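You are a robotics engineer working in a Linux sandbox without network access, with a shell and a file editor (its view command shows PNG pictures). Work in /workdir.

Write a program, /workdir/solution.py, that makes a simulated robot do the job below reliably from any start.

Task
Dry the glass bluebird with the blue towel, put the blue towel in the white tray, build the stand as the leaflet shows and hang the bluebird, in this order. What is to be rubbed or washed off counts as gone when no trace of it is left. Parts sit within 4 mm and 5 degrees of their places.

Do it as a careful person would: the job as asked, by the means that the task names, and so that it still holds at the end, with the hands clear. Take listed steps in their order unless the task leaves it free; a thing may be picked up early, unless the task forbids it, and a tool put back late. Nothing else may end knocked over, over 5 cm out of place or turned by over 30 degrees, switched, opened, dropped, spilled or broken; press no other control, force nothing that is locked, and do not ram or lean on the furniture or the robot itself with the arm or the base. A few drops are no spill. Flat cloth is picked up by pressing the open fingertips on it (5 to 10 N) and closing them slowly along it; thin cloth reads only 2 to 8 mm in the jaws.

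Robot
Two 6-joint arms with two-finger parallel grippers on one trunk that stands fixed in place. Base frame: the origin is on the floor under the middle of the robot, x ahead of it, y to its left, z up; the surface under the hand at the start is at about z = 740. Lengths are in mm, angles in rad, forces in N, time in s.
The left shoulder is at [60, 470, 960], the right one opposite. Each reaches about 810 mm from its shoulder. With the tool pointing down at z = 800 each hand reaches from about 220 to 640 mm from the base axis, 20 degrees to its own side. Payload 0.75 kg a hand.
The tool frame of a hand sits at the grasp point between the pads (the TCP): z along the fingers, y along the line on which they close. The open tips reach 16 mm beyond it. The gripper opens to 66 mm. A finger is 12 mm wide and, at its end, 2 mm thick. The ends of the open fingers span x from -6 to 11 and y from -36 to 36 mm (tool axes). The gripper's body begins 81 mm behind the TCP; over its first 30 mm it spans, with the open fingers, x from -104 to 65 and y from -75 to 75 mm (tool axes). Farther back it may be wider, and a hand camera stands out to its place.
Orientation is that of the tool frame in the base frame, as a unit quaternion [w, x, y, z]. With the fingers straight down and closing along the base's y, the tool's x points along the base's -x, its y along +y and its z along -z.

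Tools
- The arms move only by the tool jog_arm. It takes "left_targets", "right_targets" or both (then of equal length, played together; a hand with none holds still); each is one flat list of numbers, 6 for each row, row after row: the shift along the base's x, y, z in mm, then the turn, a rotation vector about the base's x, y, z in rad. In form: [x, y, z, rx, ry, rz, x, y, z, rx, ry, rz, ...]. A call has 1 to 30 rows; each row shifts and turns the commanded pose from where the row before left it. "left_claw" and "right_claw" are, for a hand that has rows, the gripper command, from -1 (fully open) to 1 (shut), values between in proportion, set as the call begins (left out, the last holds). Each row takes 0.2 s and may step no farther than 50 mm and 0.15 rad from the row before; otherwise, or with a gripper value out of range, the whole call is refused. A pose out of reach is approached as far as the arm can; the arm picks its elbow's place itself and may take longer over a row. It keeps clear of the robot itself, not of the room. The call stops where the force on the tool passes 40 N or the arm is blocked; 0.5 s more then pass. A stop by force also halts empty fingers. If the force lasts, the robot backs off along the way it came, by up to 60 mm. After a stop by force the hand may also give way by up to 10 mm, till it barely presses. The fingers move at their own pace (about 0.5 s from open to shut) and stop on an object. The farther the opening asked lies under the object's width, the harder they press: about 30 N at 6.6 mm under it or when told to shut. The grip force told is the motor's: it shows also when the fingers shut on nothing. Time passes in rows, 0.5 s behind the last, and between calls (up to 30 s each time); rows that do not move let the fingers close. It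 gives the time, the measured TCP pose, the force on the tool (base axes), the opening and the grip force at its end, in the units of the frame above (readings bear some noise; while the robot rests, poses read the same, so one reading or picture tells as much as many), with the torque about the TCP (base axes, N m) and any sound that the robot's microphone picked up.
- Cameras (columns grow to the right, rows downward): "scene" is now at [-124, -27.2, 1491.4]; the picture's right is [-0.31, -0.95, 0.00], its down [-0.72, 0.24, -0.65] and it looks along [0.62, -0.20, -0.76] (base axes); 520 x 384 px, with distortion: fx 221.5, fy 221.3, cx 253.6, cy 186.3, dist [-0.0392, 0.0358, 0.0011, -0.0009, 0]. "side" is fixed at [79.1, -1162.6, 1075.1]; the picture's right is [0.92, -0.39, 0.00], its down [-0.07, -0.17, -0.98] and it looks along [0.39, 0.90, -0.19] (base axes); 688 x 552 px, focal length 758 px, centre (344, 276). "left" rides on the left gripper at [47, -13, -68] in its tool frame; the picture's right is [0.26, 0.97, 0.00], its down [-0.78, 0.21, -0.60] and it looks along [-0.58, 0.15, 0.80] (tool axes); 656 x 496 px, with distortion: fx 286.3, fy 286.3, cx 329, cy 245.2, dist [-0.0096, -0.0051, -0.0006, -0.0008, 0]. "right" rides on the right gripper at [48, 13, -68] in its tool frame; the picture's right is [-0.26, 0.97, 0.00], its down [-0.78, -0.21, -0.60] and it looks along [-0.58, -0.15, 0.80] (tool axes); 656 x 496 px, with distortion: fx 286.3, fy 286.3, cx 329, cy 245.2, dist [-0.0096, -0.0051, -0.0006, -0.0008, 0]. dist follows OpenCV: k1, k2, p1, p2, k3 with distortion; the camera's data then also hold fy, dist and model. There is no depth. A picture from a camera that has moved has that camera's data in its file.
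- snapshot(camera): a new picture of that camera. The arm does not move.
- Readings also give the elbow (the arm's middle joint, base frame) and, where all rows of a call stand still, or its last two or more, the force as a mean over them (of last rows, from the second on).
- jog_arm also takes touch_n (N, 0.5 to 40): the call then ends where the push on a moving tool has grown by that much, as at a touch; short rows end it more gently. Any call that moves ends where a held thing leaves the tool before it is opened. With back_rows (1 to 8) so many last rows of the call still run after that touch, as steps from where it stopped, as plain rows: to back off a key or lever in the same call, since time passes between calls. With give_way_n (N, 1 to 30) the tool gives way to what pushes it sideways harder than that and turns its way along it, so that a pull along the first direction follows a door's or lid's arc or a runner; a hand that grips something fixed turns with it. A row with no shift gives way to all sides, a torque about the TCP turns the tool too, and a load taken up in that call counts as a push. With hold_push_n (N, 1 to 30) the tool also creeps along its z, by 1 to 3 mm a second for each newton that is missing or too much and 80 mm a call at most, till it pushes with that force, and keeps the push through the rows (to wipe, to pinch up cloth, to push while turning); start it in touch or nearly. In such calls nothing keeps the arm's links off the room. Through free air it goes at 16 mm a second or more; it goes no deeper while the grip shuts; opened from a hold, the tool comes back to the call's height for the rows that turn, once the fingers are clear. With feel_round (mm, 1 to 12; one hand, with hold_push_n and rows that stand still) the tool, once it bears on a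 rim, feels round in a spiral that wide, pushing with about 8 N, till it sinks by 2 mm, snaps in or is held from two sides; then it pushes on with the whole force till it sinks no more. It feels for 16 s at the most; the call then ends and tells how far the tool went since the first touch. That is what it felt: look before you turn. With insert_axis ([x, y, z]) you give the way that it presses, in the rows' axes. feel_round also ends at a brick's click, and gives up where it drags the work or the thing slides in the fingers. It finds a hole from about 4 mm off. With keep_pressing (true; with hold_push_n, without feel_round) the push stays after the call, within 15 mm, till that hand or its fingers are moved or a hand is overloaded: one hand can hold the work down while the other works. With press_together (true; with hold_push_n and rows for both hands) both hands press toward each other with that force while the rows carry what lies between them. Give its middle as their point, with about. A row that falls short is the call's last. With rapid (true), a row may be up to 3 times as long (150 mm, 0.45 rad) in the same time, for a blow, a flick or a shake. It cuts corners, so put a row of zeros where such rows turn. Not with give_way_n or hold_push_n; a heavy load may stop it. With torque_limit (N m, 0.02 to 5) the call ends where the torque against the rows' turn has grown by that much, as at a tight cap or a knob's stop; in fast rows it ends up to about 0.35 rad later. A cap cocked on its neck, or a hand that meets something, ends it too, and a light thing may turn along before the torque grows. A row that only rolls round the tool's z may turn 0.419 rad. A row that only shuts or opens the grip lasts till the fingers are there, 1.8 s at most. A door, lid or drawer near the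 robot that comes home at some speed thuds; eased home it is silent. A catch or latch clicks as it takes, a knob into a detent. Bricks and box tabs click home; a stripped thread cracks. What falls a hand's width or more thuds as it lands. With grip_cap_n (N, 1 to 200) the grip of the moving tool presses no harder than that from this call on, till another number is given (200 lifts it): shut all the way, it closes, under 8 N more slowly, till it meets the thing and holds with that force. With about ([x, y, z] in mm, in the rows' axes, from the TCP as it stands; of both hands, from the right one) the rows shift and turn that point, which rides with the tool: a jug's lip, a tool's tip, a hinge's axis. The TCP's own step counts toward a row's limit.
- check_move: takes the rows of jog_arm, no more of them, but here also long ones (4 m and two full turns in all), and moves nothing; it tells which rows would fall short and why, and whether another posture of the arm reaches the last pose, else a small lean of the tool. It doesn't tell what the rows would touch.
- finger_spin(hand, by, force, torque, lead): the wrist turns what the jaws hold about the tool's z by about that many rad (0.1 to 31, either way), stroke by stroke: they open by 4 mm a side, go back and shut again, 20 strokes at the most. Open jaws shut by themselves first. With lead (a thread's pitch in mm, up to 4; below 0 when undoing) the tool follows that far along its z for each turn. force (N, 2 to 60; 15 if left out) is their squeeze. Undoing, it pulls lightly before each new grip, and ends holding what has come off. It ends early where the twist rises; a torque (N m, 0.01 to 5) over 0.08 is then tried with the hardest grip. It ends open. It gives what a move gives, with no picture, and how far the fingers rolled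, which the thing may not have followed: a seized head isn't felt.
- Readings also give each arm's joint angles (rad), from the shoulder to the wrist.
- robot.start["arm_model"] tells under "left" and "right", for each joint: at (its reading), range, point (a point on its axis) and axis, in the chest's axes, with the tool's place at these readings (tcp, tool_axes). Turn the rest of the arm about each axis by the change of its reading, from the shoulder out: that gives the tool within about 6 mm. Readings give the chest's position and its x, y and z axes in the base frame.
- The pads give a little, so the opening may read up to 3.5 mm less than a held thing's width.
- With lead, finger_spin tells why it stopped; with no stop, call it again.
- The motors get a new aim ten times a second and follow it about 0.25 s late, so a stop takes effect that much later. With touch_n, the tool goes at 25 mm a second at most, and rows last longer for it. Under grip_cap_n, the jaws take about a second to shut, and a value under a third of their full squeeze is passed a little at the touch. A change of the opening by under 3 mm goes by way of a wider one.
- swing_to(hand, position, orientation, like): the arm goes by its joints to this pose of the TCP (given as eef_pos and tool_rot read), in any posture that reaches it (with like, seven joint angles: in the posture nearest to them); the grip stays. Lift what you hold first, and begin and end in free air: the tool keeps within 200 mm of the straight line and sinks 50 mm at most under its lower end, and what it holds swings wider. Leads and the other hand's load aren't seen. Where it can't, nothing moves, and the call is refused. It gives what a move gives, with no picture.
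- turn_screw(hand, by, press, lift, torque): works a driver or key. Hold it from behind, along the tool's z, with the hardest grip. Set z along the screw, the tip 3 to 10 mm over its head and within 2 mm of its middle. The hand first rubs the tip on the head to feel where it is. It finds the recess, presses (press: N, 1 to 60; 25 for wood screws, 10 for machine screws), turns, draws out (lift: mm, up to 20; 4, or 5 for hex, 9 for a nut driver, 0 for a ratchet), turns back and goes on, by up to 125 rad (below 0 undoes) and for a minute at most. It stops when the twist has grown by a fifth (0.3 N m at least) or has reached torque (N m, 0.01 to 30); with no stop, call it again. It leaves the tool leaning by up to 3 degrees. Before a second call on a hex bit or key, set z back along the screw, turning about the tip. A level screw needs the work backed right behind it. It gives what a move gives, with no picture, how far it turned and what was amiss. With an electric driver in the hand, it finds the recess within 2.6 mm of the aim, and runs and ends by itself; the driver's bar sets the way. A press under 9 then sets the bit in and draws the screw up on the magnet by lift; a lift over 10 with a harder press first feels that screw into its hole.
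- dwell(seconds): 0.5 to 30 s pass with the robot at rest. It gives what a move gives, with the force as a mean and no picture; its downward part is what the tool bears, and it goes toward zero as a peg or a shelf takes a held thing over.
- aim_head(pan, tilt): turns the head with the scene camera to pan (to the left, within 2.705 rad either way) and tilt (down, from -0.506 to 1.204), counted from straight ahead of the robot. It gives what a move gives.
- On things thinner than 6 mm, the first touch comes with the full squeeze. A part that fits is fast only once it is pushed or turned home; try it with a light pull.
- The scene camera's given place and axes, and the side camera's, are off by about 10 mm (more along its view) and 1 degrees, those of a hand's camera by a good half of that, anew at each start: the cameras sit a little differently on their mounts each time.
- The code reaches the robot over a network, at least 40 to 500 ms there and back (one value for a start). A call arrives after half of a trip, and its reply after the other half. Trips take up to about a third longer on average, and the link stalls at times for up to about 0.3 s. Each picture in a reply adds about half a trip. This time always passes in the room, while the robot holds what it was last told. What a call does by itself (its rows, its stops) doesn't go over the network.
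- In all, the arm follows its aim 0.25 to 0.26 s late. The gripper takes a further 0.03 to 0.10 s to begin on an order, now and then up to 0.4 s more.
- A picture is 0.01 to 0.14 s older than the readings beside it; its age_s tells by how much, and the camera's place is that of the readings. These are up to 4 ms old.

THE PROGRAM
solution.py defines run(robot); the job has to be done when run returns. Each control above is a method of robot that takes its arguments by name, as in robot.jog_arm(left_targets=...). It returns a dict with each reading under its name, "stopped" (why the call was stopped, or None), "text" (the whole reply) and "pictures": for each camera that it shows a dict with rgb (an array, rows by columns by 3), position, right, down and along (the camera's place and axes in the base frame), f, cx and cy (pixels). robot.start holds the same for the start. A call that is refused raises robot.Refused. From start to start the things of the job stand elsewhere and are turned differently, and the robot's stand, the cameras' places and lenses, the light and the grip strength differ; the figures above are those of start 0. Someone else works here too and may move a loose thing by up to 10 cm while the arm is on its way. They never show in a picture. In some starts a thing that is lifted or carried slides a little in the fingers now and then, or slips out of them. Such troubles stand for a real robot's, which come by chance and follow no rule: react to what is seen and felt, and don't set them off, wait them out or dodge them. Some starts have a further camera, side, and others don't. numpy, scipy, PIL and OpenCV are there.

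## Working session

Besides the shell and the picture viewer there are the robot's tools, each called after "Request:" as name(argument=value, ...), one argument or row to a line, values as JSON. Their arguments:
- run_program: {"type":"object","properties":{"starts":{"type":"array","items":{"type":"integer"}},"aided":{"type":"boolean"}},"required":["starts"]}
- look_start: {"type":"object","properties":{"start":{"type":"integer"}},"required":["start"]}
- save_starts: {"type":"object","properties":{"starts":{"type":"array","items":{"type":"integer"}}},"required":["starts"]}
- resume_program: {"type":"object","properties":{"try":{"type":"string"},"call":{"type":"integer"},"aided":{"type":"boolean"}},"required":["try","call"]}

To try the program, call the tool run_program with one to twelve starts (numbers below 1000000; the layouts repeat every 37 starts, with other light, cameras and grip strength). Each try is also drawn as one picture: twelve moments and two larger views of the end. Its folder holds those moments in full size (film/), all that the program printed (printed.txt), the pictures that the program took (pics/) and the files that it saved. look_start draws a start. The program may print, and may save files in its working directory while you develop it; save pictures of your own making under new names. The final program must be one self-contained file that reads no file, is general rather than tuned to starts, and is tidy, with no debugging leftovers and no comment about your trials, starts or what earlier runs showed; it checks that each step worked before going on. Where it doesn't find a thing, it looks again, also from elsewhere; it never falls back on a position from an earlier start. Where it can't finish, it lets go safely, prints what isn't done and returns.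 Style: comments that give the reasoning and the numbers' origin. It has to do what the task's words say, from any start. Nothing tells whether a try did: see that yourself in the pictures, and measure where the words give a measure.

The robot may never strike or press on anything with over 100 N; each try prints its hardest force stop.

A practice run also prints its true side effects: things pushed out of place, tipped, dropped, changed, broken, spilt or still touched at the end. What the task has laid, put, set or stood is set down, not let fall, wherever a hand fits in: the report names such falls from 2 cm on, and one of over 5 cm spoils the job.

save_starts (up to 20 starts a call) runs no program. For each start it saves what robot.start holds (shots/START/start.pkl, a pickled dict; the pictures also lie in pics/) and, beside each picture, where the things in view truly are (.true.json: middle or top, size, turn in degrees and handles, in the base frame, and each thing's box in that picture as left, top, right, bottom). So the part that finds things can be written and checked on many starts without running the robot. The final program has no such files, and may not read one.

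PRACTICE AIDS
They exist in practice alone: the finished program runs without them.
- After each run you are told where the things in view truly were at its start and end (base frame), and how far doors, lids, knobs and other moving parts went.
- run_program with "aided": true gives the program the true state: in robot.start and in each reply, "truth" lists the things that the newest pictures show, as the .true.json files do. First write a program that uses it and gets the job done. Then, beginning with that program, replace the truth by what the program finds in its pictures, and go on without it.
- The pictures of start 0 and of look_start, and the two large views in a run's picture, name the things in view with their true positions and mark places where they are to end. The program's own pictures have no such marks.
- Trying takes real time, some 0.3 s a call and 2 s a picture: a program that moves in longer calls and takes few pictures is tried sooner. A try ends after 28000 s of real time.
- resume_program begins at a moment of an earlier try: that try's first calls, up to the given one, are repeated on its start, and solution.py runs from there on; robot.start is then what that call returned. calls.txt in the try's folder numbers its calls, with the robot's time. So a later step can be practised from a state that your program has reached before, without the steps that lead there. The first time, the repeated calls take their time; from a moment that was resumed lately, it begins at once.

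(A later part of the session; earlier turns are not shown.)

```bash
cd /workdir && cat src/e_belief.py src/f_arm.py dev/aid.py dev/e1.py
```

```text
# ----------------------------------------------------------------------------------------------
# What is known. One Kalman filter holds the errors of both arms and of the cameras' mounts along
# with the poses of the things, so every picture of a known thing also calibrates the arm.
# ----------------------------------------------------------------------------------------------
# An arm's error: six joint offsets, the shift (3) and lean (2) of its foot, the hand's sag and the
# shoulder's. The spreads cover the 2 to 6 degrees and few millimetres that the readings may be off.
ARM_ERROR = vec(0, -0.004, 0, 0, 0, 0, 0, 0, -2, 0, 0, -0.005, 0)
ARM_SPREAD = vec(0.025, 0.012, 0.012, 0.05, 0.025, 0.04, 3, 3, 3, 0.006, 0.006, 0.002, 0.004)
# What that leaves unexplained at one posture; it fades as the arm moves on.
SLACK_SPREAD = vec(0.5, 0.5, 0.5, 0.003, 0.003, 0.003)
MOUNT_SPREAD = vec(6, 6, 6, 0.008, 0.008, 0.008)
HEAD_SPREAD = vec(12, 12, 12, 0.02, 0.02, 0.02)
# The part of one fit's error that more edge points would not average away.
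FIT_FLOOR = vec(0.12, 0.12, 0.12, 0.0015, 0.0015, 0.0015)


def lying(shift, yaw):
    """The spread of a thing that rests flat on the table."""
    return vec(shift, shift, 0.1, 0.001, 0.001, yaw)


def loose(shift, angle):
    return vec(shift, shift, shift, angle, angle, angle)


def bent_arm(side, q, error):
    """The true tool pose for read joints q; q or error may be an array."""
    e = np.asarray(error, float)
    q = q + e[..., :6]
    q[..., 1] += e[..., 12] * np.sin(q[..., 1] + UPPER_KINK)
    T = forward(side, q)[0]
    lean = about(0, e[..., 9]) @ about(1, e[..., 10])
    p = (lean @ (T[..., :3, 3] - SHOULDER[side])[..., None])[..., 0] + SHOULDER[side] + e[..., 6:9]
    sag = e[..., 11:12] * np.cross(T[..., :3, 2] - 0.16 * T[..., :3, 0], -EZ)
    return pose(p, about(0, sag[..., 0]) @ about(1, sag[..., 1]) @ lean @ T[..., :3, :3])


def carried_to(J, lever):
    """The Jacobian of a pose's nudge, for a point that lies lever away on the same body."""
    return np.vstack([J[:3] + np.cross(J[3:].T, lever).T, J[3:]])


class Belief:
    def __init__(self):
        self.value, self.slot, self.parent, self.model = {}, {}, {}, {}
        self.joints = {}
        self.P = np.zeros((0, 0))

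    def put(self, name, value, spread, parent=None, model=None):
        """Sets a vector or a pose (in the parent's frame) anew. spread may be a covariance."""
        cov = np.diag(np.square(spread)) if np.ndim(spread) == 1 else spread
        if name not in self.slot:
            self.slot[name] = slice(len(self.P), len(self.P) + len(cov))
            self.P = np.pad(self.P, (0, len(cov)))
        s = self.slot[name]
        self.P[s, :], self.P[:, s] = 0, 0
        self.P[s, s] = cov
        self.value[name], self.parent[name] = np.array(value, float), parent
        if model is not None:
            self.model[name] = model

    def loosen(self, name, spread):
        s = self.slot[name]
        self.P[s, s] += np.diag(np.square(spread)) if np.ndim(spread) == 1 else spread

    def doubt(self, name):
        return np.sqrt(np.diag(self.P)[self.slot[name]])

    def move_arm(self, side, q):
        way = norm((q - self.joints.get(side, q)) * vec(1, 1, 1, 0.5, 0.5, 0.3))
        self.joints[side] = q
        if way > 1e-4:
            keep, s = np.exp(-0.05 - way / 0.4), self.slot[side + " slack"]
            self.value[side + " slack"] *= keep
            self.P[s, :] *= keep
            self.P[:, s] *= keep
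            self.P[s, s] += np.diag(SLACK_SPREAD ** 2) * (1 - keep ** 2)

    def tool_at(self, side, q, value=None):
        value = value or self.value
        T, slack = bent_arm(side, q, value[side]), value[side + " slack"]
        return pose(T[..., :3, 3] + slack[:3], turn(slack[3:]) @ T[..., :3, :3])

    def __getitem__(self, name):
        return self.frame(name, self.value)

    def frame(self, name, value):
        if name in SHOULDER:
            return self.tool_at(name, self.joints[name], value)
        return value[name] if self.parent[name] is None else self.frame(self.parent[name], value) @ value[name]

    def jacobian(self, name):
        """How a frame is nudged (base axes, about its origin) by a change of the state."""
        J = np.zeros((6, len(self.P)))
        if name in SHOULDER:
            steps = np.vstack([0 * ARM_SPREAD, np.diag(0.01 * ARM_SPREAD)])
            T = bent_arm(name, self.joints[name], self.value[name] + steps)
            d = np.c_[T[1:, :3, 3] - T[0, :3, 3], turn_of(T[1:, :3, :3] @ T[0, :3, :3].T)]
            J[:, self.slot[name]] = d.T / (0.01 * ARM_SPREAD)
            J[:, self.slot[name + " slack"]] = np.eye(6)
        elif self.parent[name] is None:
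            J[:, self.slot[name]] = np.eye(6)
        else:
            outer = self[self.parent[name]]
            J = carried_to(self.jacobian(self.parent[name]), self[name][:3, 3] - outer[:3, 3])
            J[:, self.slot[name]] += np.kron(np.eye(2), outer[:3, :3])
        return J

    def relative(self, name, other):
        """How name is nudged as seen from other."""
        return self.jacobian(name) - carried_to(self.jacobian(other), self[name][:3, 3] - self[other][:3, 3])

    def changed(self, step):
        return {name: nudged(v, step[self.slot[name]]) if v.ndim == 2 else v + step[self.slot[name]]
                for name, v in self.value.items()}

    def measure(self, H, miss, spread):
        """Takes in that H @ (change of the state) should be miss."""
        H = np.atleast_2d(H)
        gain = self.P @ H.T @ np.linalg.inv(H @ self.P @ H.T + np.diag(np.square(np.atleast_1d(spread))))
        self.value = self.changed(gain @ np.atleast_1d(miss))
        self.P -= gain @ H @ self.P
        self.P = (self.P + self.P.T) / 2

    def fit(self, views, names, blockers=(), tries=1, rng=None):
        """Fits the named things' outlines to the views, from the present guess and from tries - 1
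        draws of its spread. Returns the best Fit; nothing changes until it is accepted."""
        pairs = [(view, k) for view in views for k in range(len(names))]
        H = np.vstack([self.relative(names[k], view.name) for view, k in pairs])
        best = None
        for attempt in range(tries):
            start = np.zeros(len(self.P))
            if attempt:
                w, v = np.linalg.eigh(self.P)
                start = 1.2 * v @ (np.sqrt(np.maximum(w, 0)) * rng.normal(size=len(w)))
            fit = Fit(self, pairs, list(names) + list(blockers), H, start)
            if best is None or fit.score > best.score:
                best = fit
            if best.share > 0.9 and best.surprise < 12:
                break
        return best

    def accept(self, fit):
        self.value = self.changed(fit.step)
        self.P -= fit.gain @ fit.H @ self.P
        self.P = (self.P + self.P.T) / 2


class Fit:
    """An iterated Kalman update on edge points, sought within an ever smaller reach."""

    def __init__(self, belief, pairs, names, H, step):
        self.H, self.step, self.gain = H, step, np.zeros(H.T.shape)
        self.count = self.matched = 0
        self.share, self.surprise, self.score, self.parts = 0.0, 0.0, -1e9, {}
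        PH = belief.P @ H.T
        S, size = H @ PH, len(H)
        reach = None
        while True:
            value = belief.changed(self.step)
            things = [(belief.model[n], belief.frame(n, value)) for n in names]
            seen = []
            for i, (view, k) in enumerate(pairs):
                camera, T = belief.frame(view.name, value), things[k][1]
                rows = visible_outline(view, camera, things, k)
                if len(rows) > 3:
                    seen.append((slice(6 * i, 6 * i + 6), view, camera, T, rows, names[k]))
            if not seen:
                return
            if reach is None:           # begin as wide as the outline may be off
                wide = [np.sqrt(np.mean(np.sum((G @ S[s, s]) * G, 1))) for s, view, camera, T, rows, _ in seen
                        for G in [self.slopes(view, camera, T, rows, n) for n in np.eye(2)]]
                reach = float(np.clip(3 * max(wide), 4, 24))
            terms = []
            for s, view, camera, T, rows, name in seen:
                edge, normal, strength = find_edges(view, camera, T, rows, reach)
                miss = ((edge - view.pixel(at(T, rows[:, :3]), camera)) * normal).sum(1)
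                terms.append((s, self.slopes(view, camera, T, rows, normal), miss, np.clip(strength / 0.04 - 0.25, 0, 1), name))
            now = after = H @ self.step
            for scale in (1.0, 0.5, 0.3, 0.25):
                N, pull = np.zeros((size, size)), np.zeros(size)
                for s, G, miss, trust, _ in terms:
                    w = trust / (1 + ((miss - G @ (after - now)[s]) / (scale * reach)) ** 2) ** 2 / (0.3 + 0.25 * reach) ** 2
                    soften = np.linalg.inv(np.eye(6) + (G.T * w) @ G * FIT_FLOOR ** 2)
                    N[s, s], pull[s] = soften @ (G.T * w) @ G, soften @ (G.T * w) @ (miss + G @ now[s])
                damp = np.linalg.inv(np.eye(size) + N @ S)
                after = S @ damp @ pull
            self.step, self.gain = PH @ damp @ pull, PH @ damp @ N
            if reach == 2:
                break
            reach = max(2, reach * 0.72)
        self.surprise = float(after @ damp @ pull)       # chi-square of the change
        for s, G, miss, trust, name in terms:
            good = int(((trust > 0.3) & (np.abs(miss - G @ (after - now)[s]) < 1.0)).sum())
            self.parts[name] = np.add(self.parts.get(name, 0), (good, len(miss)))
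        self.matched, self.count = np.sum(list(self.parts.values()), 0)
        self.share = self.matched / self.count
        self.score = self.matched - 0.5 * (self.count - self.matched) - 0.3 * self.surprise

    @staticmethod
    def slopes(view, camera, T, rows, normal):
        """Pixels along the normals for each nudge of the thing."""
        points = at(T, rows[:, :3])
        here = view.pixel(points, camera)
        g = np.stack([((view.pixel(points + 0.05 * e, camera) - here) * normal).sum(1) for e in np.eye(3)], 1) / 0.05
        return np.hstack([g, np.cross(points - T[:3, 3], g)])


# ----------------------------------------------------------------------------------------------
# The arms. All poses given to an Arm are true ones; it turns them into commands.
# ----------------------------------------------------------------------------------------------
# Friction holds a joint until its command leads by about this much, seen in slow steps to and fro;
# LAG_CENTRE is where gravity puts the middle of that band.
LAG_WIDTH = vec(0.003, 0.014, 0.010, 0.003, 0.006, 0.003)
LAG_CENTRE = vec(0, -0.006, -0.008, 0, 0.002, 0)


class Arm:
    def __init__(self, rig, side):
        self.rig, self.side, self.belief = rig, side, rig.belief
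        self.load = np.zeros((0, 4))            # balls of what the hand carries, in the tool frame
        self.command = self.reading()
        self.told_mount = inv(self.command) @ View(rig.last["pictures"][side]).told
        self.centre, self.push = LAG_CENTRE.copy(), np.zeros(6)
        self.belief.put(side, ARM_ERROR, ARM_SPREAD)
        self.belief.put(side + " slack", np.zeros(6), SLACK_SPREAD)
        self.belief.put(side + " camera", self.told_mount, MOUNT_SPREAD, side)
        self.belief.move_arm(side, inverse(side, self.command))

    def value(self, name):
        return self.rig.last[self.side + "_" + name]

    def reading(self):
        w, x, y, z = self.value("tool_rot")
        return pose(self.value("eef_pos"), Rotation.from_quat([x, y, z, w]).as_matrix())

    @property
    def tool(self):
        return self.belief[self.side]

    @property
    def opening(self):
        return max(float(self.value("finger_gap")), 0.0)

    def read_joints(self, T):
        """The joint readings at which the tool truly stands at T (any array of poses)."""
        want = inverse(self.side, T)
        q = want - self.belief.value[self.side][:6]
        for _ in range(3):
            q = q + np.nan_to_num(want - inverse(self.side, self.belief.tool_at(self.side, q)))
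        return q

    def balls(self, q, opening=None, load=None):
        T, elbow, wrist = forward(self.side, q)
        own = np.vstack([finger_balls(self.opening if opening is None else opening), palm_balls(self.side),
                         self.load if load is None else load])
        return np.concatenate([moved_balls(T, own), link_balls(self.side, elbow, wrist)], -2)

    def room(self, q, ignore=(), opening=None, load=None):
        """The least gap to anything, the other arm included, for any array of true postures."""
        mine = self.balls(np.nan_to_num(q), opening, load)
        least = clearance(mine, self.rig.obstacles(ignore))
        if "other arm" not in ignore:
            other = self.rig.other(self)
            theirs = other.balls(inverse(other.side, other.tool))
            flat_ = mine.reshape(-1, 4)
            square = (flat_[:, :3] ** 2).sum(1)[:, None] + (theirs[:, :3] ** 2).sum(1) - 2 * flat_[:, :3] @ theirs[:, :3].T
            gaps = (np.sqrt(np.maximum(square, 0)) - theirs[:, 3]).min(1) - flat_[:, 3]
            least = np.minimum(least, gaps.reshape(mine.shape[:-1]).min(-1) - 12)
        return np.where(joint_room(q) < -0.1, -1e3, least)

    def send(self, commands, **options):
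        """Plays commanded poses; returns why the robot stopped, or None."""
        for k in range(0, len(commands), 30):
            rows = []
            for T in commands[k:k + 30]:
                rows += [float(x) for x in gap_between(self.command, T)]
                self.command = T
            stopped = self.rig.call("jog_arm", **{self.side + "_targets": rows}, **options)["stopped"]
            if stopped:
                self.command, self.push = self.reading(), np.zeros(6)
                return stopped
        return None

    def follow(self, poses, rest=1, **options):
        """Moves through true poses, one to a row. Each joint's command leads by what friction will
        hold back, and a first row takes that up where a joint turns round."""
        before = self.belief.joints[self.side]
        q = np.vstack([before, self.read_joints(np.array(poses))])
        if not np.isfinite(q).all():
            raise Trouble("a pose is out of the %s arm's reach" % self.side)
        commands, anchor = [], before.copy()
        for k in range(1, len(q)):
            ahead = q[min(k + 1, len(q) - 1)] - anchor
            moves = np.abs(ahead) > 0.0012              # the encoders count in steps of 0.00175
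            push = np.where(moves, np.sign(ahead), self.push)
            anchor = np.where(moves, q[k], anchor)
            if k == 1 and np.any(push != self.push):
                commands.append(q[0] + self.centre + push * LAG_WIDTH)
            self.push = push
            commands.append(q[k] + self.centre + push * LAG_WIDTH)
        commands += commands[-1:] * rest
        rows, last = [], self.command
        for T in forward(self.side, np.array(commands))[0]:
            d = gap_between(last, T)
            n = int(max(norm(d[:3]) / 49, norm(d[3:]) / 0.148)) + 1
            rows += [nudged(last, d * (k + 1) / n) for k in range(n)]
            last = T
        stopped = self.send(rows, **options)
        if not stopped and not self.rig.touching:
            now = self.belief.joints[self.side]
            slid = (now - before) * self.push > 0.002
            self.centre += np.where(slid | ((q[-1] - now) * self.push > 0), np.clip(q[-1] - now, -0.02, 0.02), 0)
        return stopped

    def line(self, T, speed=60.0, pivot=None, **options):
        """Straight to T; with pivot (tool frame) it is that point that goes straight."""
        P = pose(np.zeros(3) if pivot is None else pivot)
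        start = self.tool @ P
        d = gap_between(start, T @ P)
        n = int(max(norm(d[:3]), 150 * norm(d[3:])) / (0.2 * speed)) + 1
        return self.follow([nudged(start, d * (k + 1) / n) @ inv(P) for k in range(n)], **options)

    def miss(self, T, point=(0, 0, 0)):
        """How far a point of the tool frame is from where it would be at T."""
        return norm(at(self.tool, point) - at(T, point))

    def settle(self, T, tolerance=0.7, point=(0, 0, 0), speed=60.0):
        for _ in range(5):
            if self.miss(T, point) < tolerance and norm(gap_between(self.tool, T)[3:]) < 0.012 * tolerance:
                break
            stopped = self.line(T, speed)
            if stopped:
                raise Trouble("the %s arm was stopped: %s" % (self.side, stopped))

    def travel(self, T, margin=20.0, ignore=(), speed=180.0):
        start, goal = inverse(self.side, self.tool), inverse(self.side, T)
        if joint_room(goal) < -0.1:
            raise Trouble("a pose is out of the %s arm's reach" % self.side)
        ends = np.array([start, goal])
        tight, places = self.room(ends, ignore) - 1.5, forward(self.side, ends)[0][:, :3, 3]

        def free(q):        # the margin may be less near an end that has less room itself
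            far = np.linalg.norm(forward(self.side, q)[0][:, None, :3, 3] - places, axis=-1)
            return self.room(q, ignore) > np.minimum(margin, (tight + 0.15 * far).min(1))

        path = find_path(start, goal, free, self.rig.rng)
        if path is None:
            raise Trouble("no free way for the %s arm" % self.side)
        dense = forward(self.side, np.vstack([np.linspace(a, b, int(norm(b - a) / 0.01) + 2)[1:] for a, b in zip(path, path[1:])]))[0]
        steps = np.maximum(np.linalg.norm(np.diff(dense[:, :3, 3], axis=0), axis=1),
                           300 * np.linalg.norm(np.diff(dense[:, :3, :3], axis=0), axis=(1, 2)) / np.sqrt(2))
        way = np.r_[0, np.cumsum(steps)]
        n = int(way[-1] / (0.2 * speed)) + 3
        share = np.arange(1, n + 1) / n
        share -= np.sin(2 * np.pi * share) / (2 * np.pi) * min(1.0, 3.0 / n + 0.15)    # ease in and out
        stopped = self.follow(dense[np.minimum(np.searchsorted(way, share * way[-1] - 1e-6), len(dense) - 1)])
        if stopped:
            raise Trouble("the %s arm was stopped: %s" % (self.side, stopped))

    def jaws(self, opening, rows=1, **options):
        return self.send([self.command] * rows, **{self.side + "_claw": float(np.clip(1 - opening / 33.0, -1, 1))}, **options)

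    def look(self):
        view = View(self.rig.robot.snapshot(camera=self.side)["pictures"][self.side])
        self.belief.move_arm(self.side, inverse(self.side, view.told @ inv(self.told_mount)))
        view.name, view.camera = self.side + " camera", self.belief[self.side + " camera"]
        view.hidden = finger_mask(view, self.belief.value[view.name], self.opening)
        return view


class Rig:
    def __init__(self, robot):
        self.robot, self.last = robot, robot.start
        self.rng, self.belief, self.touching = np.random.default_rng(1), Belief(), False
        self.left, self.right = Arm(self, "left"), Arm(self, "right")
        self.boxes = {"table": [Box(pose(), (150, -1500, 600), (1200, 900, TABLE))],
                      "platform": [Box(pose(), (-400, -700, 600), (185, 700, 835))]}

    def other(self, arm):
        return self.right if arm is self.left else self.left

    def obstacles(self, ignore=()):
        return [b for name, boxes in self.boxes.items() if name not in ignore for b in boxes]

    def call(self, name, **arguments):
        self.last = getattr(self.robot, name)(**arguments)
        for arm in (self.left, self.right):
            q = inverse(arm.side, arm.reading())
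            if np.isfinite(q).all():
                self.belief.move_arm(arm.side, q)
        return self.last


import pickle, copy
np.set_printoptions(precision=2,suppress=True,linewidth=170)
LOG=[]
def truth_boxes(rig, truth):
    for k,t in enumerate(truth):
        if 'size' in t and 'centre' in t and t.get('tilt',0)==0:
            h=np.array(t['size'])/2
            rig.boxes[t['name']+(str(round(t['centre'][1])) if 'upright' in t['name'] else '')]=[Box(flat(*t['centre'][:2],np.radians(t['yaw']),t['centre'][2]),-h,h)]
        if t['name']=='glass bluebird':
            rig.boxes['block']=[Box(flat(*t['centre'][:2],0),(-70,-45,0),(70,45,45))]
    u=[t['centre'] for t in truth if 'upright' in t['name']]
    if u: rig.boxes['holder']=[Box(flat(u[0][0],max(a[1] for a in u),0),(-22,-130,0),(22,22,36))]
    d=[t for t in truth if t['name']=='dish']
    if d: rig.boxes['tray']=[Box(flat(*d[0]['top'][:2],np.radians(d[0]['yaw'])),(-100,-88,0),(100,88,25))]
def thing(truth,n): return [t for t in truth if t['name']==n][0]
_look=Arm.look
def look(self,name=None):
    v=_look(self)
    LOG.append(dict(name=name,side=self.side,rgb=np.clip(v.rgb*110,0,255).astype(np.uint8),view={k:x for k,x in v.__dict__.items() if k not in('rgb','hidden')},opening=self.opening,
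       value=copy.deepcopy(self.belief.value),parent=dict(self.belief.parent),joints=dict(self.belief.joints),slot=dict(self.belief.slot),P=self.belief.P.astype(np.float32),clock=self.rig.last['clock']))
    return v
Arm.look=look
def save(): pickle.dump(LOG,open('log.pkl','wb'))
def aim(arm,p,R,dist,d=(-0.25,0,0.97)):
    c=arm.belief.value[arm.side+' camera'][:3,3]
    d=np.array(d,float); d[1]-=c[1]/dist; d=unit(d)
    return pose(np.array(p,float)-R@(c+d*dist),R)
def az(arm,p): return np.arctan2(p[1]-SHOULDER[arm.side][1],p[0]-SHOULDER[arm.side][0])
def rep(s,f): print(s,'share %.2f n %d surprise %.1f'%(f.share,f.count,f.surprise))
def calibrate(rig,arms,n=5):
    b=rig.belief
    for arm in arms:
        h=arm.side
        for g in (45,66):
            arm.jaws(g); v=arm.look('fing'); v.hidden[:]=False
            for s,(m,T) in zip('ab',fingers_at(arm.opening)): b.put(h+s,T,loose(.05,.0005),h,m)
            f=b.fit([v],[h+'a',h+'b'],tries=6,rng=rig.rng); rep('fing',f); b.accept(f)
        print(b.value[h+' camera'][:3,3],b.doubt(h+' camera'))
        home=arm.tool; k=0; B=b['base'][:3,3]+[0,0,20]
        while k<n:
            R=tool_axes(az(arm,B)+(-1)**k*rig.rng.uniform(.2,1.1),rig.rng.uniform(0.2,1.1),rig.rng.uniform(-1.2,1.2))
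            T=aim(arm,B,R,rig.rng.uniform(190,280),d=(-0.22,0,0.97)); q=inverse(h,T)
            if joint_room(q)<0 or arm.room(q)<35: continue
            arm.travel(T,margin=35); e=gap_between(T,arm.tool)
            f=b.fit([arm.look('cal')],['base'],tries=6,rng=rig.rng); rep('cal %s %s'%(e[:3],arm.centre*1000),f)
            if f.share>.7: b.accept(f)
            k+=1
        print(h,b.value[h]*np.r_[[1000]*6,1,1,1,[1000]*4],b['base'][:3,3],np.degrees(yaw_of(b['base'])))
        arm.travel(home)
def setup(robot,leaflet=None):
    rig=Rig(robot); truth=robot.start['truth']; truth_boxes(rig,truth)
    t=thing(truth,'slate stand base')
    rig.belief.put('base',flat(*t['centre'][:2],np.radians(t['yaw'])),lying(1,.01),None,BASE)
    if 'bluebird stand leaflet' not in rig.boxes: rig.boxes['leaflet']=[Box(pose(),(leaflet or t['centre'][0]+110,-350,740),(1000,300,1010))]
    return rig,truth
def run(robot):
  try:
    rig,truth=setup(robot); b=rig.belief; arm=rig.left
    for a in (rig.left,rig.right):
        T=a.reading(); x,y,z,w=Rotation.from_matrix(T[:3,:3]).as_quat()
        o=rig.call('swing_to',hand=a.side,position=[float(v) for v in T[:3,3]],orientation=[float(v) for v in (w,x,y,z)]); print(o['text'][:200],gap_between(T,a.reading()))
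    calibrate(rig,[rig.left],6)
    # fine steps
    T0=pose((400,60,850),tool_axes(az(arm,(400,60)),.4)); arm.travel(T0)
    for d in [(0,0,0),(0,0,-10),(0,0,10),(3,0,0),(-3,0,0),(0,3,0),(0,-3,0),(0,0,1),(0,0,-1),(20,0,0),(0,0,-30),(0,0,0)]:
        T=shifted(T0,d); out=[]
        for k in range(3):
            arm.line(T); e=gap_between(T,arm.tool); out.append('%s %.1f'%(np.round(e[:3],1),1000*norm(e[3:])))
        print(d,*out,np.round(arm.centre*1000),arm.value('wrist_force'))
    # grasp the near socket and drag
    B=b['base']; s=max((at(B,(x,0,SOCKET_TOP)) for x in (-SOCKET_X,SOCKET_X)),key=lambda p:p[1])
    R=tool_axes(az(arm,s),.35)
    G=pose(s+[0,0,-7]-R@vec(3.8,0,8),R)
    arm.jaws(40); arm.travel(shifted(G,(0,0,50))); f=b.fit([arm.look()],['base']); rep('near',f); b.accept(f)
    B=b['base']; s=max((at(B,(x,0,SOCKET_TOP)) for x in (-SOCKET_X,SOCKET_X)),key=lambda p:p[1]); G=pose(s+[0,0,-7]-R@vec(3.8,0,8),R)
    arm.line(G); arm.settle(G); arm.look(); arm.jaws(0); print('gap',arm.opening,arm.value('grasp_force'),arm.value('wrist_force')); arm.look()
    rig.touching=True
    G=arm.tool
    print(arm.line(shifted(G,(-30,70,1)),40),gap_between(G,arm.tool),arm.value('wrist_force'),arm.opening); arm.look()
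    G=arm.tool; P=pose(at(G,(3.8,0,8)))
    print(arm.line(P@flat(0,0,.7,0)@inv(P)@G,40,pivot=(3.8,0,8)),gap_between(G,arm.tool),arm.value('wrist_force'),arm.value('wrist_torque'),arm.opening); arm.look()
    arm.jaws(40); arm.line(shifted(arm.tool,(0,0,60))); arm.look()
  finally: save()
```

```bash
cd /workdir && cat dev/dv.py dev/mk.sh dev/last.sh dev/mont.py; ls runs; ls shots/3 shots/3/pics; cat shots/3/pics/000_scene.true.json | head -c 3000
```

```text
import sys,os,pickle,glob
_src=''.join(open(f).read() for f in sorted(glob.glob('/workdir/src/*.py')))
exec(compile(_src,'SRC','exec'))
np.set_printoptions(precision=2,suppress=True,linewidth=170)
def draw(view,camera,things,sc=1,crop=None,im=None,col=(0,0,255)):
    if im is None:
        im=np.clip(view.rgb[...,::-1]*130,0,255).astype(np.uint8)
        im=cv2.resize(im,None,fx=sc,fy=sc,interpolation=cv2.INTER_CUBIC)
    for k,(m,T) in enumerate(things):
        rows=visible_outline(view,camera,things,k)
        for u in view.pixel(at(T,rows[:,:3]),camera):
            cv2.circle(im,(int(((u[0]+.5)*sc-.5)*16),int(((u[1]+.5)*sc-.5)*16)),12,col,-1,cv2.LINE_AA,4)
    if crop is not None: im=im[int(crop[1]*sc):int(crop[3]*sc),int(crop[0]*sc):int(crop[2]*sc)]
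    return im
def mont(ims,cols,name='/workdir/dev/m.png',sc=1):
    H=max(i.shape[0] for i in ims); W=max(i.shape[1] for i in ims)
    out=np.zeros(((len(ims)+cols-1)//cols*H,cols*W,3),np.uint8)
    for k,i in enumerate(ims): out[k//cols*H:k//cols*H+i.shape[0],k%cols*W:k%cols*W+i.shape[1]]=i if i.ndim==3 else i[...,None]
    if sc!=1: out=cv2.resize(out,None,fx=sc,fy=sc,interpolation=cv2.INTER_AREA)
    cv2.imwrite(name,out)
def load(p): return pickle.load(open(p,'rb'))
def read_pose(last,h):
    w,x,y,z=last[h+'_tool_rot']; return pose(last[h+'_eef_pos'],Rotation.from_quat([x,y,z,w]).as_matrix())
def read_q(last,h):
    s=-1 if h=='left' else 1
    return np.delete(last[h+'_joint angles'],2)*vec(s,1,1,s,1,s)
from scipy.spatial import cKDTree
def dimfit(scene,x,spread,reaches,extra=None):
    "like Fit, but the model's own shape may depend on x"
    first=np.array(x,float); x=first.copy(); spread=np.asarray(spread,float)
    for reach in reaches:
        found=[]; S0=scene(x)
        for v,(view,camera,things) in enumerate(S0):
            for k,(m,T) in enumerate(things):
                rows=visible_outline(view,camera,things,k)
                if len(rows): found.append((v,k,rows[:,:3],at(inv(T),camera[:3,3]))+find_edges(view,camera,T,rows,reach))
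        def misses(y,shape):
            s=scene(y); out=[]
            for v,k,pts,eye,e,n,_ in found:
                if shape:
                    allp=np.vstack([r for sh in s[v][2][k][0] for r in sh.outline(eye)])[:,:3]
                    pts=allp[cKDTree(allp).query(pts)[1]]
                out.append(((s[v][0].pixel(at(s[v][2][k][1],pts),s[v][1])-e)*n).sum(1))
            return np.concatenate(out)
        trust=np.clip(np.concatenate([f[6] for f in found])/0.04-0.25,0,1)
        steps=np.diag(np.minimum(spread,1.0)*1e-3); r=misses(x,False)
        J=np.array([(misses(x+d,i<dimfit.n)-r)/d.max() for i,d in enumerate(steps)]).T
        J[np.abs(J)>5000]=0
        J[:,:dimfit.n][np.abs(J[:,:dimfit.n])>30]=0
        prior=lambda y: np.r_[(y-first)/spread,extra(y) if extra else []]
        p=prior(x); P=np.array([(prior(x+d)-p)/d.max() for d in steps]).T
        move=np.zeros(len(x))
        for scale in (1,.5,.3,.25,.25):
            w=trust/(1+((r+J@move)/(scale*reach))**2)**2/(0.5+.25*reach)**2
            I=J.T@(J*w[:,None])+P.T@P; move=-np.linalg.solve(I,J.T@(w*r)+P.T@p)
        x=x+move
    r=r+J@move; good=(trust>.3)&(abs(r)<1)
    print('dimfit share',good.mean(),'rms',np.sqrt((r[good]**2).mean()),'n',len(r))
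    return x,np.sqrt(np.diag(np.linalg.inv(I)))
#!/bin/sh
cd /workdir; cat src/*.py dev/aid.py dev/${1:-e1}.py > solution.py; python3 -m py_compile solution.py
#!/bin/sh
cd /workdir; n=$(ls runs | tail -1 | cut -c1-3); for d in runs/${n}_*; do echo "== $d"; cat $d/printed.txt; done
import sys,cv2,numpy as np
# usage: mont.py cols scale files...   (file or file:x0,y0,x1,y1)
cols=int(sys.argv[1]); sc=float(sys.argv[2]); ims=[]
for f in sys.argv[3:]:
    crop=None
    if ':' in f: f,c=f.split(':'); crop=[int(x) for x in c.split(',')]
    im=cv2.imread(f)
    if crop: im=im[crop[1]:crop[3],crop[0]:crop[2]]
    im=cv2.resize(im,None,fx=sc,fy=sc,interpolation=cv2.INTER_CUBIC if sc>1 else cv2.INTER_AREA)
    cv2.putText(im,f.split('/')[-1][:-4],(3,12),0,0.4,(0,0,255),1)
    ims.append(im)
H=max(i.shape[0] for i in ims); W=max(i.shape[1] for i in ims)
rows=(len(ims)+cols-1)//cols
out=np.zeros((rows*H,cols*W,3),np.uint8)
for k,i in enumerate(ims): out[k//cols*H:k//cols*H+i.shape[0],k%cols*W:k%cols*W+i.shape[1]]=i
cv2.imwrite('dev/m.png',out)
002_start1
004_start1
005_start1
006_start1
007_start12
007_start33
008_start3
shots/3:
pics
start.pkl

shots/3/pics:
000_left.json
000_left.png
000_left.true.json
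000_right.json
000_right.png
000_right.true.json
000_scene.json
000_scene.png
000_scene.true.json
000_side.json
000_side.png
000_side.true.json
{"time_s": 0.0, "things": [{"name": "blue towel", "centre": [333.0, 50.0, 748.0], "corners": [[266.0, 131.0, 746.0], [266.0, -32.0, 750.0], [405.0, -21.0, 748.0], [405.0, 121.0, 755.0]], "top_z": 761.0, "own_corners": [[266.0, 131.0, 746.0], [266.0, -32.0, 750.0], [405.0, -21.0, 748.0], [405.0, 121.0, 755.0]], "lies_open": 0.83, "box": [243, 155, 285, 191]}, {"name": "glass bluebird", "centre": [441.0, 220.0, 787.0], "size": [110.0, 164.0, 5.0], "yaw": -90.0, "tilt": 0, "foot_top_z": [785.0, 790.0], "box": [220, 126, 244, 154]}, {"name": "dish", "top": [357.0, -256.0, 744.0], "size": [184.0, 159.0], "yaw": -97.0}, {"name": "slate stand base", "centre": [547.0, 4.0, 757.0], "size": [200.0, 90.0, 34.0], "yaw": 92.0, "tilt": 0, "foot_top_z": [740.0, 774.0], "box": [261, 124, 308, 148]}, {"name": "brass upright", "centre": [545.0, -180.0, 847.0], "size": [10.0, 10.0, 206.0], "yaw": -90.0, "tilt": 0, "foot_top_z": [744.0, 950.0], "box": [326, 106, 342, 140]}, {"name": "brass upright", "centre": [545.0, -230.0, 847.0], "size": [10.0, 10.0, 206.0], "yaw": -90.0, "tilt": 0, "foot_top_z": [744.0, 950.0], "box": [337, 109, 356, 143]}, {"name": "oak cross bar", "centre": [438.0, 10.0, 748.0], "size": [180.0, 16.0, 16.0], "yaw": 100.0, "tilt": 0, "foot_top_z": [740.0, 756.0], "box": [259, 151, 301, 158]}, {"name": "brass hook", "centre": [492.0, -168.0, 746.0], "size": [14.0, 50.0, 34.0], "yaw": -94.0, "tilt": 32, "foot_top_z": [718.0, 773.0]}, {"name": "mailer left inner wall", "centre": [390.0, -683.0, 741.0], "handles": [[390.0, -654.0, 741.0]], "moves": "turns", "axis": [1.0, 0.0, 0.0], "pivot": [390.0, -720.0, 741.0], "now": 0.0, "shut_open":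 [90.0, 0.0], "box": [438, 182, 466, 211]}, {"name": "mailer left wall top", "centre": [390.0, -723.0, 741.0], "moves": "turns", "axis": [1.0, 0.0, 0.0], "pivot": [390.0, -727.0, 741.0], "now": 0.0, "shut_open": [90.0, 0.0], "box": [458, 186, 468, 212]}, {"name": "mailer left outer wall", "centre": [390.0, -764.0, 741.0], "moves": "turns", "axis": [1.0, 0.0, 0.0], "pivot": [390.0, -802.0, 741.0], "now": -0.0, "shut_open": [90.0, 0.0], "box": [459, 185, 491, 216]}, {"name": "mailer left front ear", "centre": [294.0, -779.0, 741.0], "handles": [[298.0, -758.0, 741.0]], "moves": "turns", "axis": [1.0, 0.0, 0.0], "pivot": [292.0, -805.0, 741.0], "now": -0.0, "shut_open": [90.0, 0.0], "box": [476, 214, 501, 236]}, {"name": "heart case", "centre": [325.0, -555.0, 748.0], "size": [90.0, 56.0, 16.0], "yaw": -90.0, "tilt": 0, "foot_top_z": [740.0, 756.0], "box": [406, 194, 436, 213]}, {"name": "wax pot", "centre": [420.0, -555.0, 748.0], "size": [50.0, 50.0, 17.0], "yaw": -90.0, "tilt": 0, "foot_top_z": [740.0, 757.0], "box": [409, 177, 425, 189]}, {"name": "mailer left back ear", "centre": [485.0, -779.0, 741.0], "handles": [[481.0, -758.0, 741.0]], "moves": "turns", "axis": [1.0, 0.0, 0.0], "pivot": [487.0, -805.0, 741.0], "now": 0.0, "shut_open": [90.0, 0.0], "box": [461, 173, 482, 188]}, {"name": "mailer front wall", "ce
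```

View /workdir/start0/pics/000_scene.png

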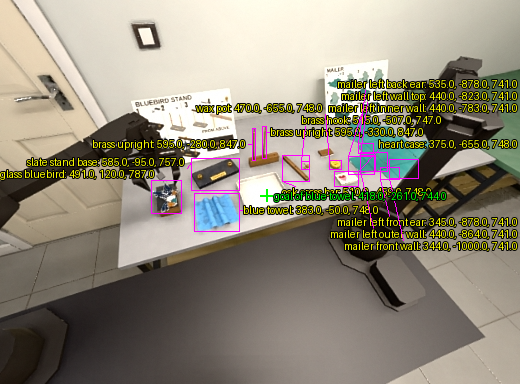

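View /workdir/start0/pics/000_side.png

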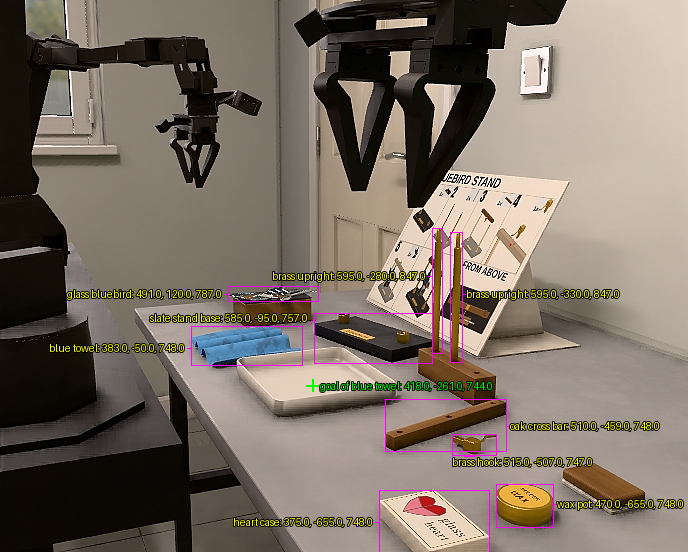

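```bash
cd /workdir && cat dev/tab.py; python3 dev/tab.py; ls runs/005_start1/pics runs/004_start1/pics runs/002_start1/pics | tr '\n' ' '
```

```text
import json,glob,pickle,os
for s in range(40):
    if not os.path.exists(f'shots/{s}'): continue
    T={}
    for f in glob.glob(f'shots/{s}/pics/*.true.json'):
        for t in json.load(open(f))['things']:
            c=t.get('centre',t.get('top'))
            T[(t['name'],tuple(c))]=t
    d=pickle.load(open(f'shots/{s}/start.pkl','rb'))
    out=[]
    for n in ['glass bluebird','blue towel','dish','slate stand base','brass upright','oak cross bar','brass hook']:
        for (nn,c),t in T.items():
            if nn==n: out.append(f"{n.split()[-1][:4]}({c[0]:.0f},{c[1]:.0f},{c[2]:.0f};{t.get('yaw','')}{'/'+str(t['tilt']) if t.get('tilt') else ''})")
    print(s,'S' if 'side' in d else '-',' '.join(out))
0 - blue(491,120,787;-90.0) towe(383,-50,748;) dish(418,-261,744;-90.0) base(585,-95,757;-76.0) upri(595,-280,847;-90.0) upri(595,-330,847;-90.0) bar(510,-459,748;14.0) hook(515,-507,747;75.0/90)
1 - blue(491,220,787;-90.0) towe(383,50,748;) dish(380,-245,744;-89.0) base(584,0,757;102.0) upri(595,-180,847;-90.0) upri(595,-230,847;-90.0) bar(534,-292,748;103.0) hook(424,-74,746;78.0/32)
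2 - blue(441,170,787;-90.0) towe(333,0,748;) dish(377,-290,744;-96.0) base(544,-86,757;87.0) upri(545,-230,847;-90.0) upri(545,-280,847;-90.0) bar(714,-411,748;-115.0)
3 - blue(441,220,787;-90.0) towe(333,50,748;) dish(357,-256,744;-97.0) base(547,4,757;92.0) upri(545,-180,847;-90.0) upri(545,-230,847;-90.0) bar(438,10,748;100.0) hook(492,-168,746;-94.0/32)
4 - blue(441,220,787;-90.0) towe(333,50,748;) dish(338,-231,744;-92.0) base(479,20,757;-89.0) upri(545,-180,847;-90.0) upri(545,-230,847;-90.0) bar(544,-368,748;-125.0) hook(470,-138,746;-156.0/32)
5 - blue(491,220,787;-90.0) towe(383,50,748;) dish(380,-206,744;-93.0) base(528,19,757;-84.0) upri(595,-180,847;-90.0) upri(595,-230,847;-90.0) bar(531,-217,748;-115.0) hook(590,-390,746;43.0/32)
6 - blue(491,220,787;-90.0) towe(383,50,748;) dish(378,-231,744;-85.0) base(562,15,757;51.0) upri(595,-180,847;-90.0) upri(595,-230,847;-90.0) bar(701,-303,748;39.0) hook(519,-162,746;-89.0/32)
7 - blue(491,170,787;-90.0) towe(383,0,748;) dish(387,-297,744;-77.0) base(536,-29,757;-78.0) upri(595,-230,847;-90.0) upri(595,-280,847;-90.0) bar(533,-296,748;-79.0)
8 - blue(441,170,787;-90.0) towe(333,0,748;) dish(377,-306,744;116.0) base(498,-12,757;115.0) upri(545,-230,847;-90.0) upri(545,-280,847;-90.0) bar(663,-372,748;84.0) hook(579,-229,746;-154.0/32)
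9 - blue(441,270,787;-90.0) towe(333,100,748;) dish(345,-121,744;-87.0) base(528,39,757;-104.0) upri(545,-130,847;-90.0) upri(545,-180,847;-90.0) bar(651,-335,748;175.0) hook(566,-301,746;-26.0/32)
10 - blue(491,270,787;-90.0) towe(383,100,748;) dish(384,-171,744;-92.0) base(533,82,757;81.0) upri(595,-130,847;-90.0) upri(595,-180,847;-90.0) bar(524,-288,748;107.0) hook(536,-240,754;-107.0/11)
11 - blue(441,270,787;-90.0) towe(333,100,748;) dish(363,-166,744;87.0) base(479,89,757;-99.0) upri(545,-130,847;-90.0) upri(545,-180,847;-90.0) bar(498,-154,748;90.0) hook(481,-316,746;-14.0/32)
12 - blue(441,170,787;-90.0) towe(333,0,748;) dish(349,-280,744;-96.0) base(471,-8,757;-90.0) upri(545,-230,847;-90.0) upri(545,-280,847;-90.0) bar(571,-416,748;27.0) hook(483,-273,746;-45.0/32)
13 - blue(491,220,787;-90.0) towe(383,50,748;) dish(378,-190,744;-95.0) base(554,22,757;-104.0) upri(595,-180,847;-90.0) upri(595,-230,847;-90.0) bar(532,-224,748;-102.0) hook(521,-371,746;27.0/32)
14 - blue(441,120,787;-90.0) towe(333,-50,748;) dish(345,-330,744;-93.0) base(528,-53,757;-68.0) upri(545,-280,847;-90.0) upri(545,-330,847;-90.0) bar(496,-368,748;-90.0) hook(550,-242,746;-98.0/32)
15 - blue(491,120,787;-90.0) towe(383,-50,748;) dish(413,-354,744;-92.0) base(536,-74,757;74.0) upri(595,-280,847;-90.0) upri(595,-330,847;-90.0) bar(545,-384,748;92.0) hook(649,-407,746;59.0/32)
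16 - blue(491,220,787;-90.0) towe(383,50,748;) dish(382,-206,744;-84.0) base(548,9,757;90.0) upri(595,-180,847;-90.0) upri(595,-230,847;-90.0) bar(372,-63,748;5.0) hook(552,-186,746;91.0/32)
17 - blue(441,120,787;-90.0) towe(333,-50,748;) dish(340,-359,744;-85.0) base(496,-60,757;105.0) upri(545,-280,847;-90.0) upri(545,-330,847;-90.0) bar(491,-383,748;-85.0) hook(538,-506,746;-23.0/32)
18 - blue(491,220,787;-90.0) towe(383,50,748;) dish(378,-208,744;-83.0) base(558,58,757;-109.0) upri(595,-180,847;-90.0) upri(595,-230,847;-90.0) bar(525,-214,748;-75.0) hook(510,-250,747;15.0/90)
19 - blue(441,270,787;-90.0) towe(333,100,748;) dish(355,-204,744;-87.0) base(505,70,757;-70.0) upri(545,-130,847;-90.0) upri(545,-180,847;-90.0) bar(651,-300,748;-163.0) hook(664,-303,763;91.0/90)
20 - blue(441,170,787;-90.0) towe(333,0,748;) dish(344,-299,744;-86.0) base(538,-10,757;83.0) upri(545,-230,847;-90.0) upri(545,-280,847;-90.0) bar(490,-371,748;-91.0) hook(478,-306,755;61.0/7)
21 - blue(441,170,787;-90.0) towe(333,0,748;) dish(369,-248,744;177.0) base(537,-38,757;-93.0) upri(545,-230,847;-90.0) upri(545,-280,847;-90.0) bar(624,-388,748;176.0) hook(389,-105,746;136.0/32)
22 - blue(441,170,787;-90.0) towe(333,0,748;) dish(345,-260,744;-86.0) base(519,-6,757;84.0) upri(545,-230,847;-90.0) upri(545,-280,847;-90.0) bar(496,-255,748;-80.0) hook(571,-184,746;-55.0/32)
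23 - blue(491,320,787;-90.0) towe(383,150,748;) dish(385,-97,744;-93.0) base(597,96,757;-98.0) upri(595,-80,847;-90.0) upri(595,-130,847;-90.0) bar(610,-271,748;167.0) hook(421,34,746;-88.0/32)
24 - blue(441,170,787;-90.0) towe(333,0,748;) dish(383,-294,744;-107.0) base(511,-16,757;-131.0) upri(545,-230,847;-90.0) upri(545,-280,847;-90.0) bar(619,-397,748;93.0) hook(642,-355,754;-72.0/10)
25 - blue(491,170,787;-90.0) towe(383,0,748;) dish(383,-312,744;-99.0) base(554,-45,757;80.0) upri(595,-230,847;-90.0) upri(595,-280,847;-90.0) bar(544,-288,748;90.0) hook(396,-107,746;165.0/32)
26 - blue(491,220,787;-90.0) towe(383,50,748;) dish(383,-220,744;-82.0) base(532,8,757;89.0) upri(595,-180,847;-90.0) upri(595,-230,847;-90.0) bar(434,-399,748;-12.0) hook(420,-389,755;-19.0/7)
27 - blue(491,220,787;-90.0) towe(383,50,748;) dish(380,-246,744;-86.0) base(571,39,757;-68.0) upri(595,-180,847;-90.0) upri(595,-230,847;-90.0) bar(731,-371,748;-95.0) hook(503,-320,746;-36.0/32)
28 - blue(491,220,787;-90.0) towe(383,50,748;) dish(375,-163,744;-92.0) base(551,5,757;-97.0) upri(595,-180,847;-90.0) upri(595,-230,847;-90.0) bar(540,-272,748;-85.0) hook(594,-318,746;-126.0/32)
29 - blue(441,170,787;-90.0) towe(333,0,748;) dish(364,-218,744;10.0) base(510,14,757;-85.0) upri(545,-230,847;-90.0) upri(545,-280,847;-90.0) bar(537,-438,748;-46.0) hook(618,-366,746;-107.0/32)
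30 - blue(441,170,787;-90.0) towe(333,0,748;) dish(394,-360,744;79.0) base(484,-87,757;77.0) upri(545,-230,847;-90.0) upri(545,-280,847;-90.0) bar(668,-319,748;-41.0) hook(644,-327,746;-156.0/32)
31 - blue(491,220,787;-90.0) towe(383,50,748;) dish(398,-193,744;-86.0) base(541,73,757;75.0) upri(595,-180,847;-90.0) upri(595,-230,847;-90.0) bar(531,-266,748;-77.0) hook(541,-215,754;-41.0/9)
32 - blue(491,220,787;-90.0) towe(383,50,748;) dish(373,-201,744;-91.0) base(553,20,757;66.0) upri(595,-180,847;-90.0) upri(595,-230,847;-90.0) bar(656,-411,748;1.0) hook(530,-155,746;160.0/32)
33 - blue(441,170,787;-90.0) towe(333,0,748;) dish(342,-247,744;-85.0) base(494,-6,757;-89.0) upri(545,-230,847;-90.0) upri(545,-280,847;-90.0) bar(487,-268,748;-88.0) hook(485,-264,761;-6.0/107)
34 - blue(491,120,787;-90.0) towe(383,-50,748;) dish(387,-343,744;-86.0) base(562,-83,757;74.0) upri(595,-280,847;-90.0) upri(595,-330,847;-90.0) bar(728,-427,748;8.0) hook(526,-294,746;162.0/32)
35 - blue(491,120,787;-90.0) towe(383,-50,748;) dish(389,-316,744;-96.0) base(517,-73,757;95.0) upri(595,-280,847;-90.0) upri(595,-330,847;-90.0) bar(527,-297,748;-84.0) hook(667,-342,746;-106.0/32)
36 - blue(491,70,787;-90.0) towe(383,-100,748;) dish(393,-360,744;-82.0) base(583,-119,757;94.0) upri(595,-330,847;-90.0) upri(595,-380,847;-90.0) bar(657,-503,748;-72.0) hook(550,-320,746;136.0/32)
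37 - blue(491,120,787;-90.0) towe(383,-50,748;) dish(418,-261,744;-90.0) base(585,-95,757;-76.0) upri(595,-280,847;-90.0) upri(595,-330,847;-90.0) bar(510,-459,748;14.0) hook(515,-507,747;75.0/90)
38 - blue(491,220,787;-90.0) towe(383,50,748;) dish(380,-245,744;-89.0) base(584,0,757;102.0) upri(595,-180,847;-90.0) upri(595,-230,847;-90.0) bar(534,-292,748;103.0) hook(424,-74,746;78.0/32)
39 - blue(441,170,787;-90.0) towe(333,0,748;) dish(377,-290,744;-96.0) base(544,-86,757;87.0) upri(545,-230,847;-90.0) upri(545,-280,847;-90.0) bar(714,-411,748;-115.0) hook(768,-353,757;163.0/180)
runs/002_start1/pics: 000_left.json 000_left.png 000_right.json 000_right.png 000_scene.json 000_scene.png 000_side.json 000_side.png  runs/004_start1/pics: 000_left.json 000_left.png 000_right.json 000_right.png 000_scene.json 000_scene.png 000_side.json 000_side.png 002_left.json 002_left.png 004_left.json 004_left.png 006_left.json 006_left.png 009_left.json 009_left.png 011_left.json 011_left.png 013_left.json 013_left.png 015_left.json 015_left.png 018_left.json 018_left.png 021_right.json 021_right.png 024_right.json 024_right.png 026_right.json 026_right.png  runs/005_start1/pics: 000_left.json 000_left.png 000_right.json 000_right.png 000_scene.json 000_scene.png 000_side.json 000_side.png 002_left.json 002_left.png 004_left.json 004_left.png 006_left.json 006_left.png 010_left.json 010_left.png 012_left.json 012_left.png 014_left.json 014_left.png 019_right.json 019_right.png 022_right.json 022_right.png 024_right.json 024_right.png 028_right.json 028_right.png 030_right.json 030_right.png 032_right.json 032_right.png 035_right.json 035_right.png 
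```

```bash
cd /workdir && P=runs/005_start1/pics; python3 dev/mont.py 3 0.8 $P/002_left.png $P/004_left.png $P/006_left.png $P/010_left.png $P/012_left.png $P/014_left.png; cp dev/m.png dev/m2.png;  python3 dev/mont.py 3 0.8 $P/019_right.png $P/022_right.png $P/024_right.png $P/028_right.png $P/030_right.png $P/032_right.png $P/035_right.png
```

```text
(no output)
```

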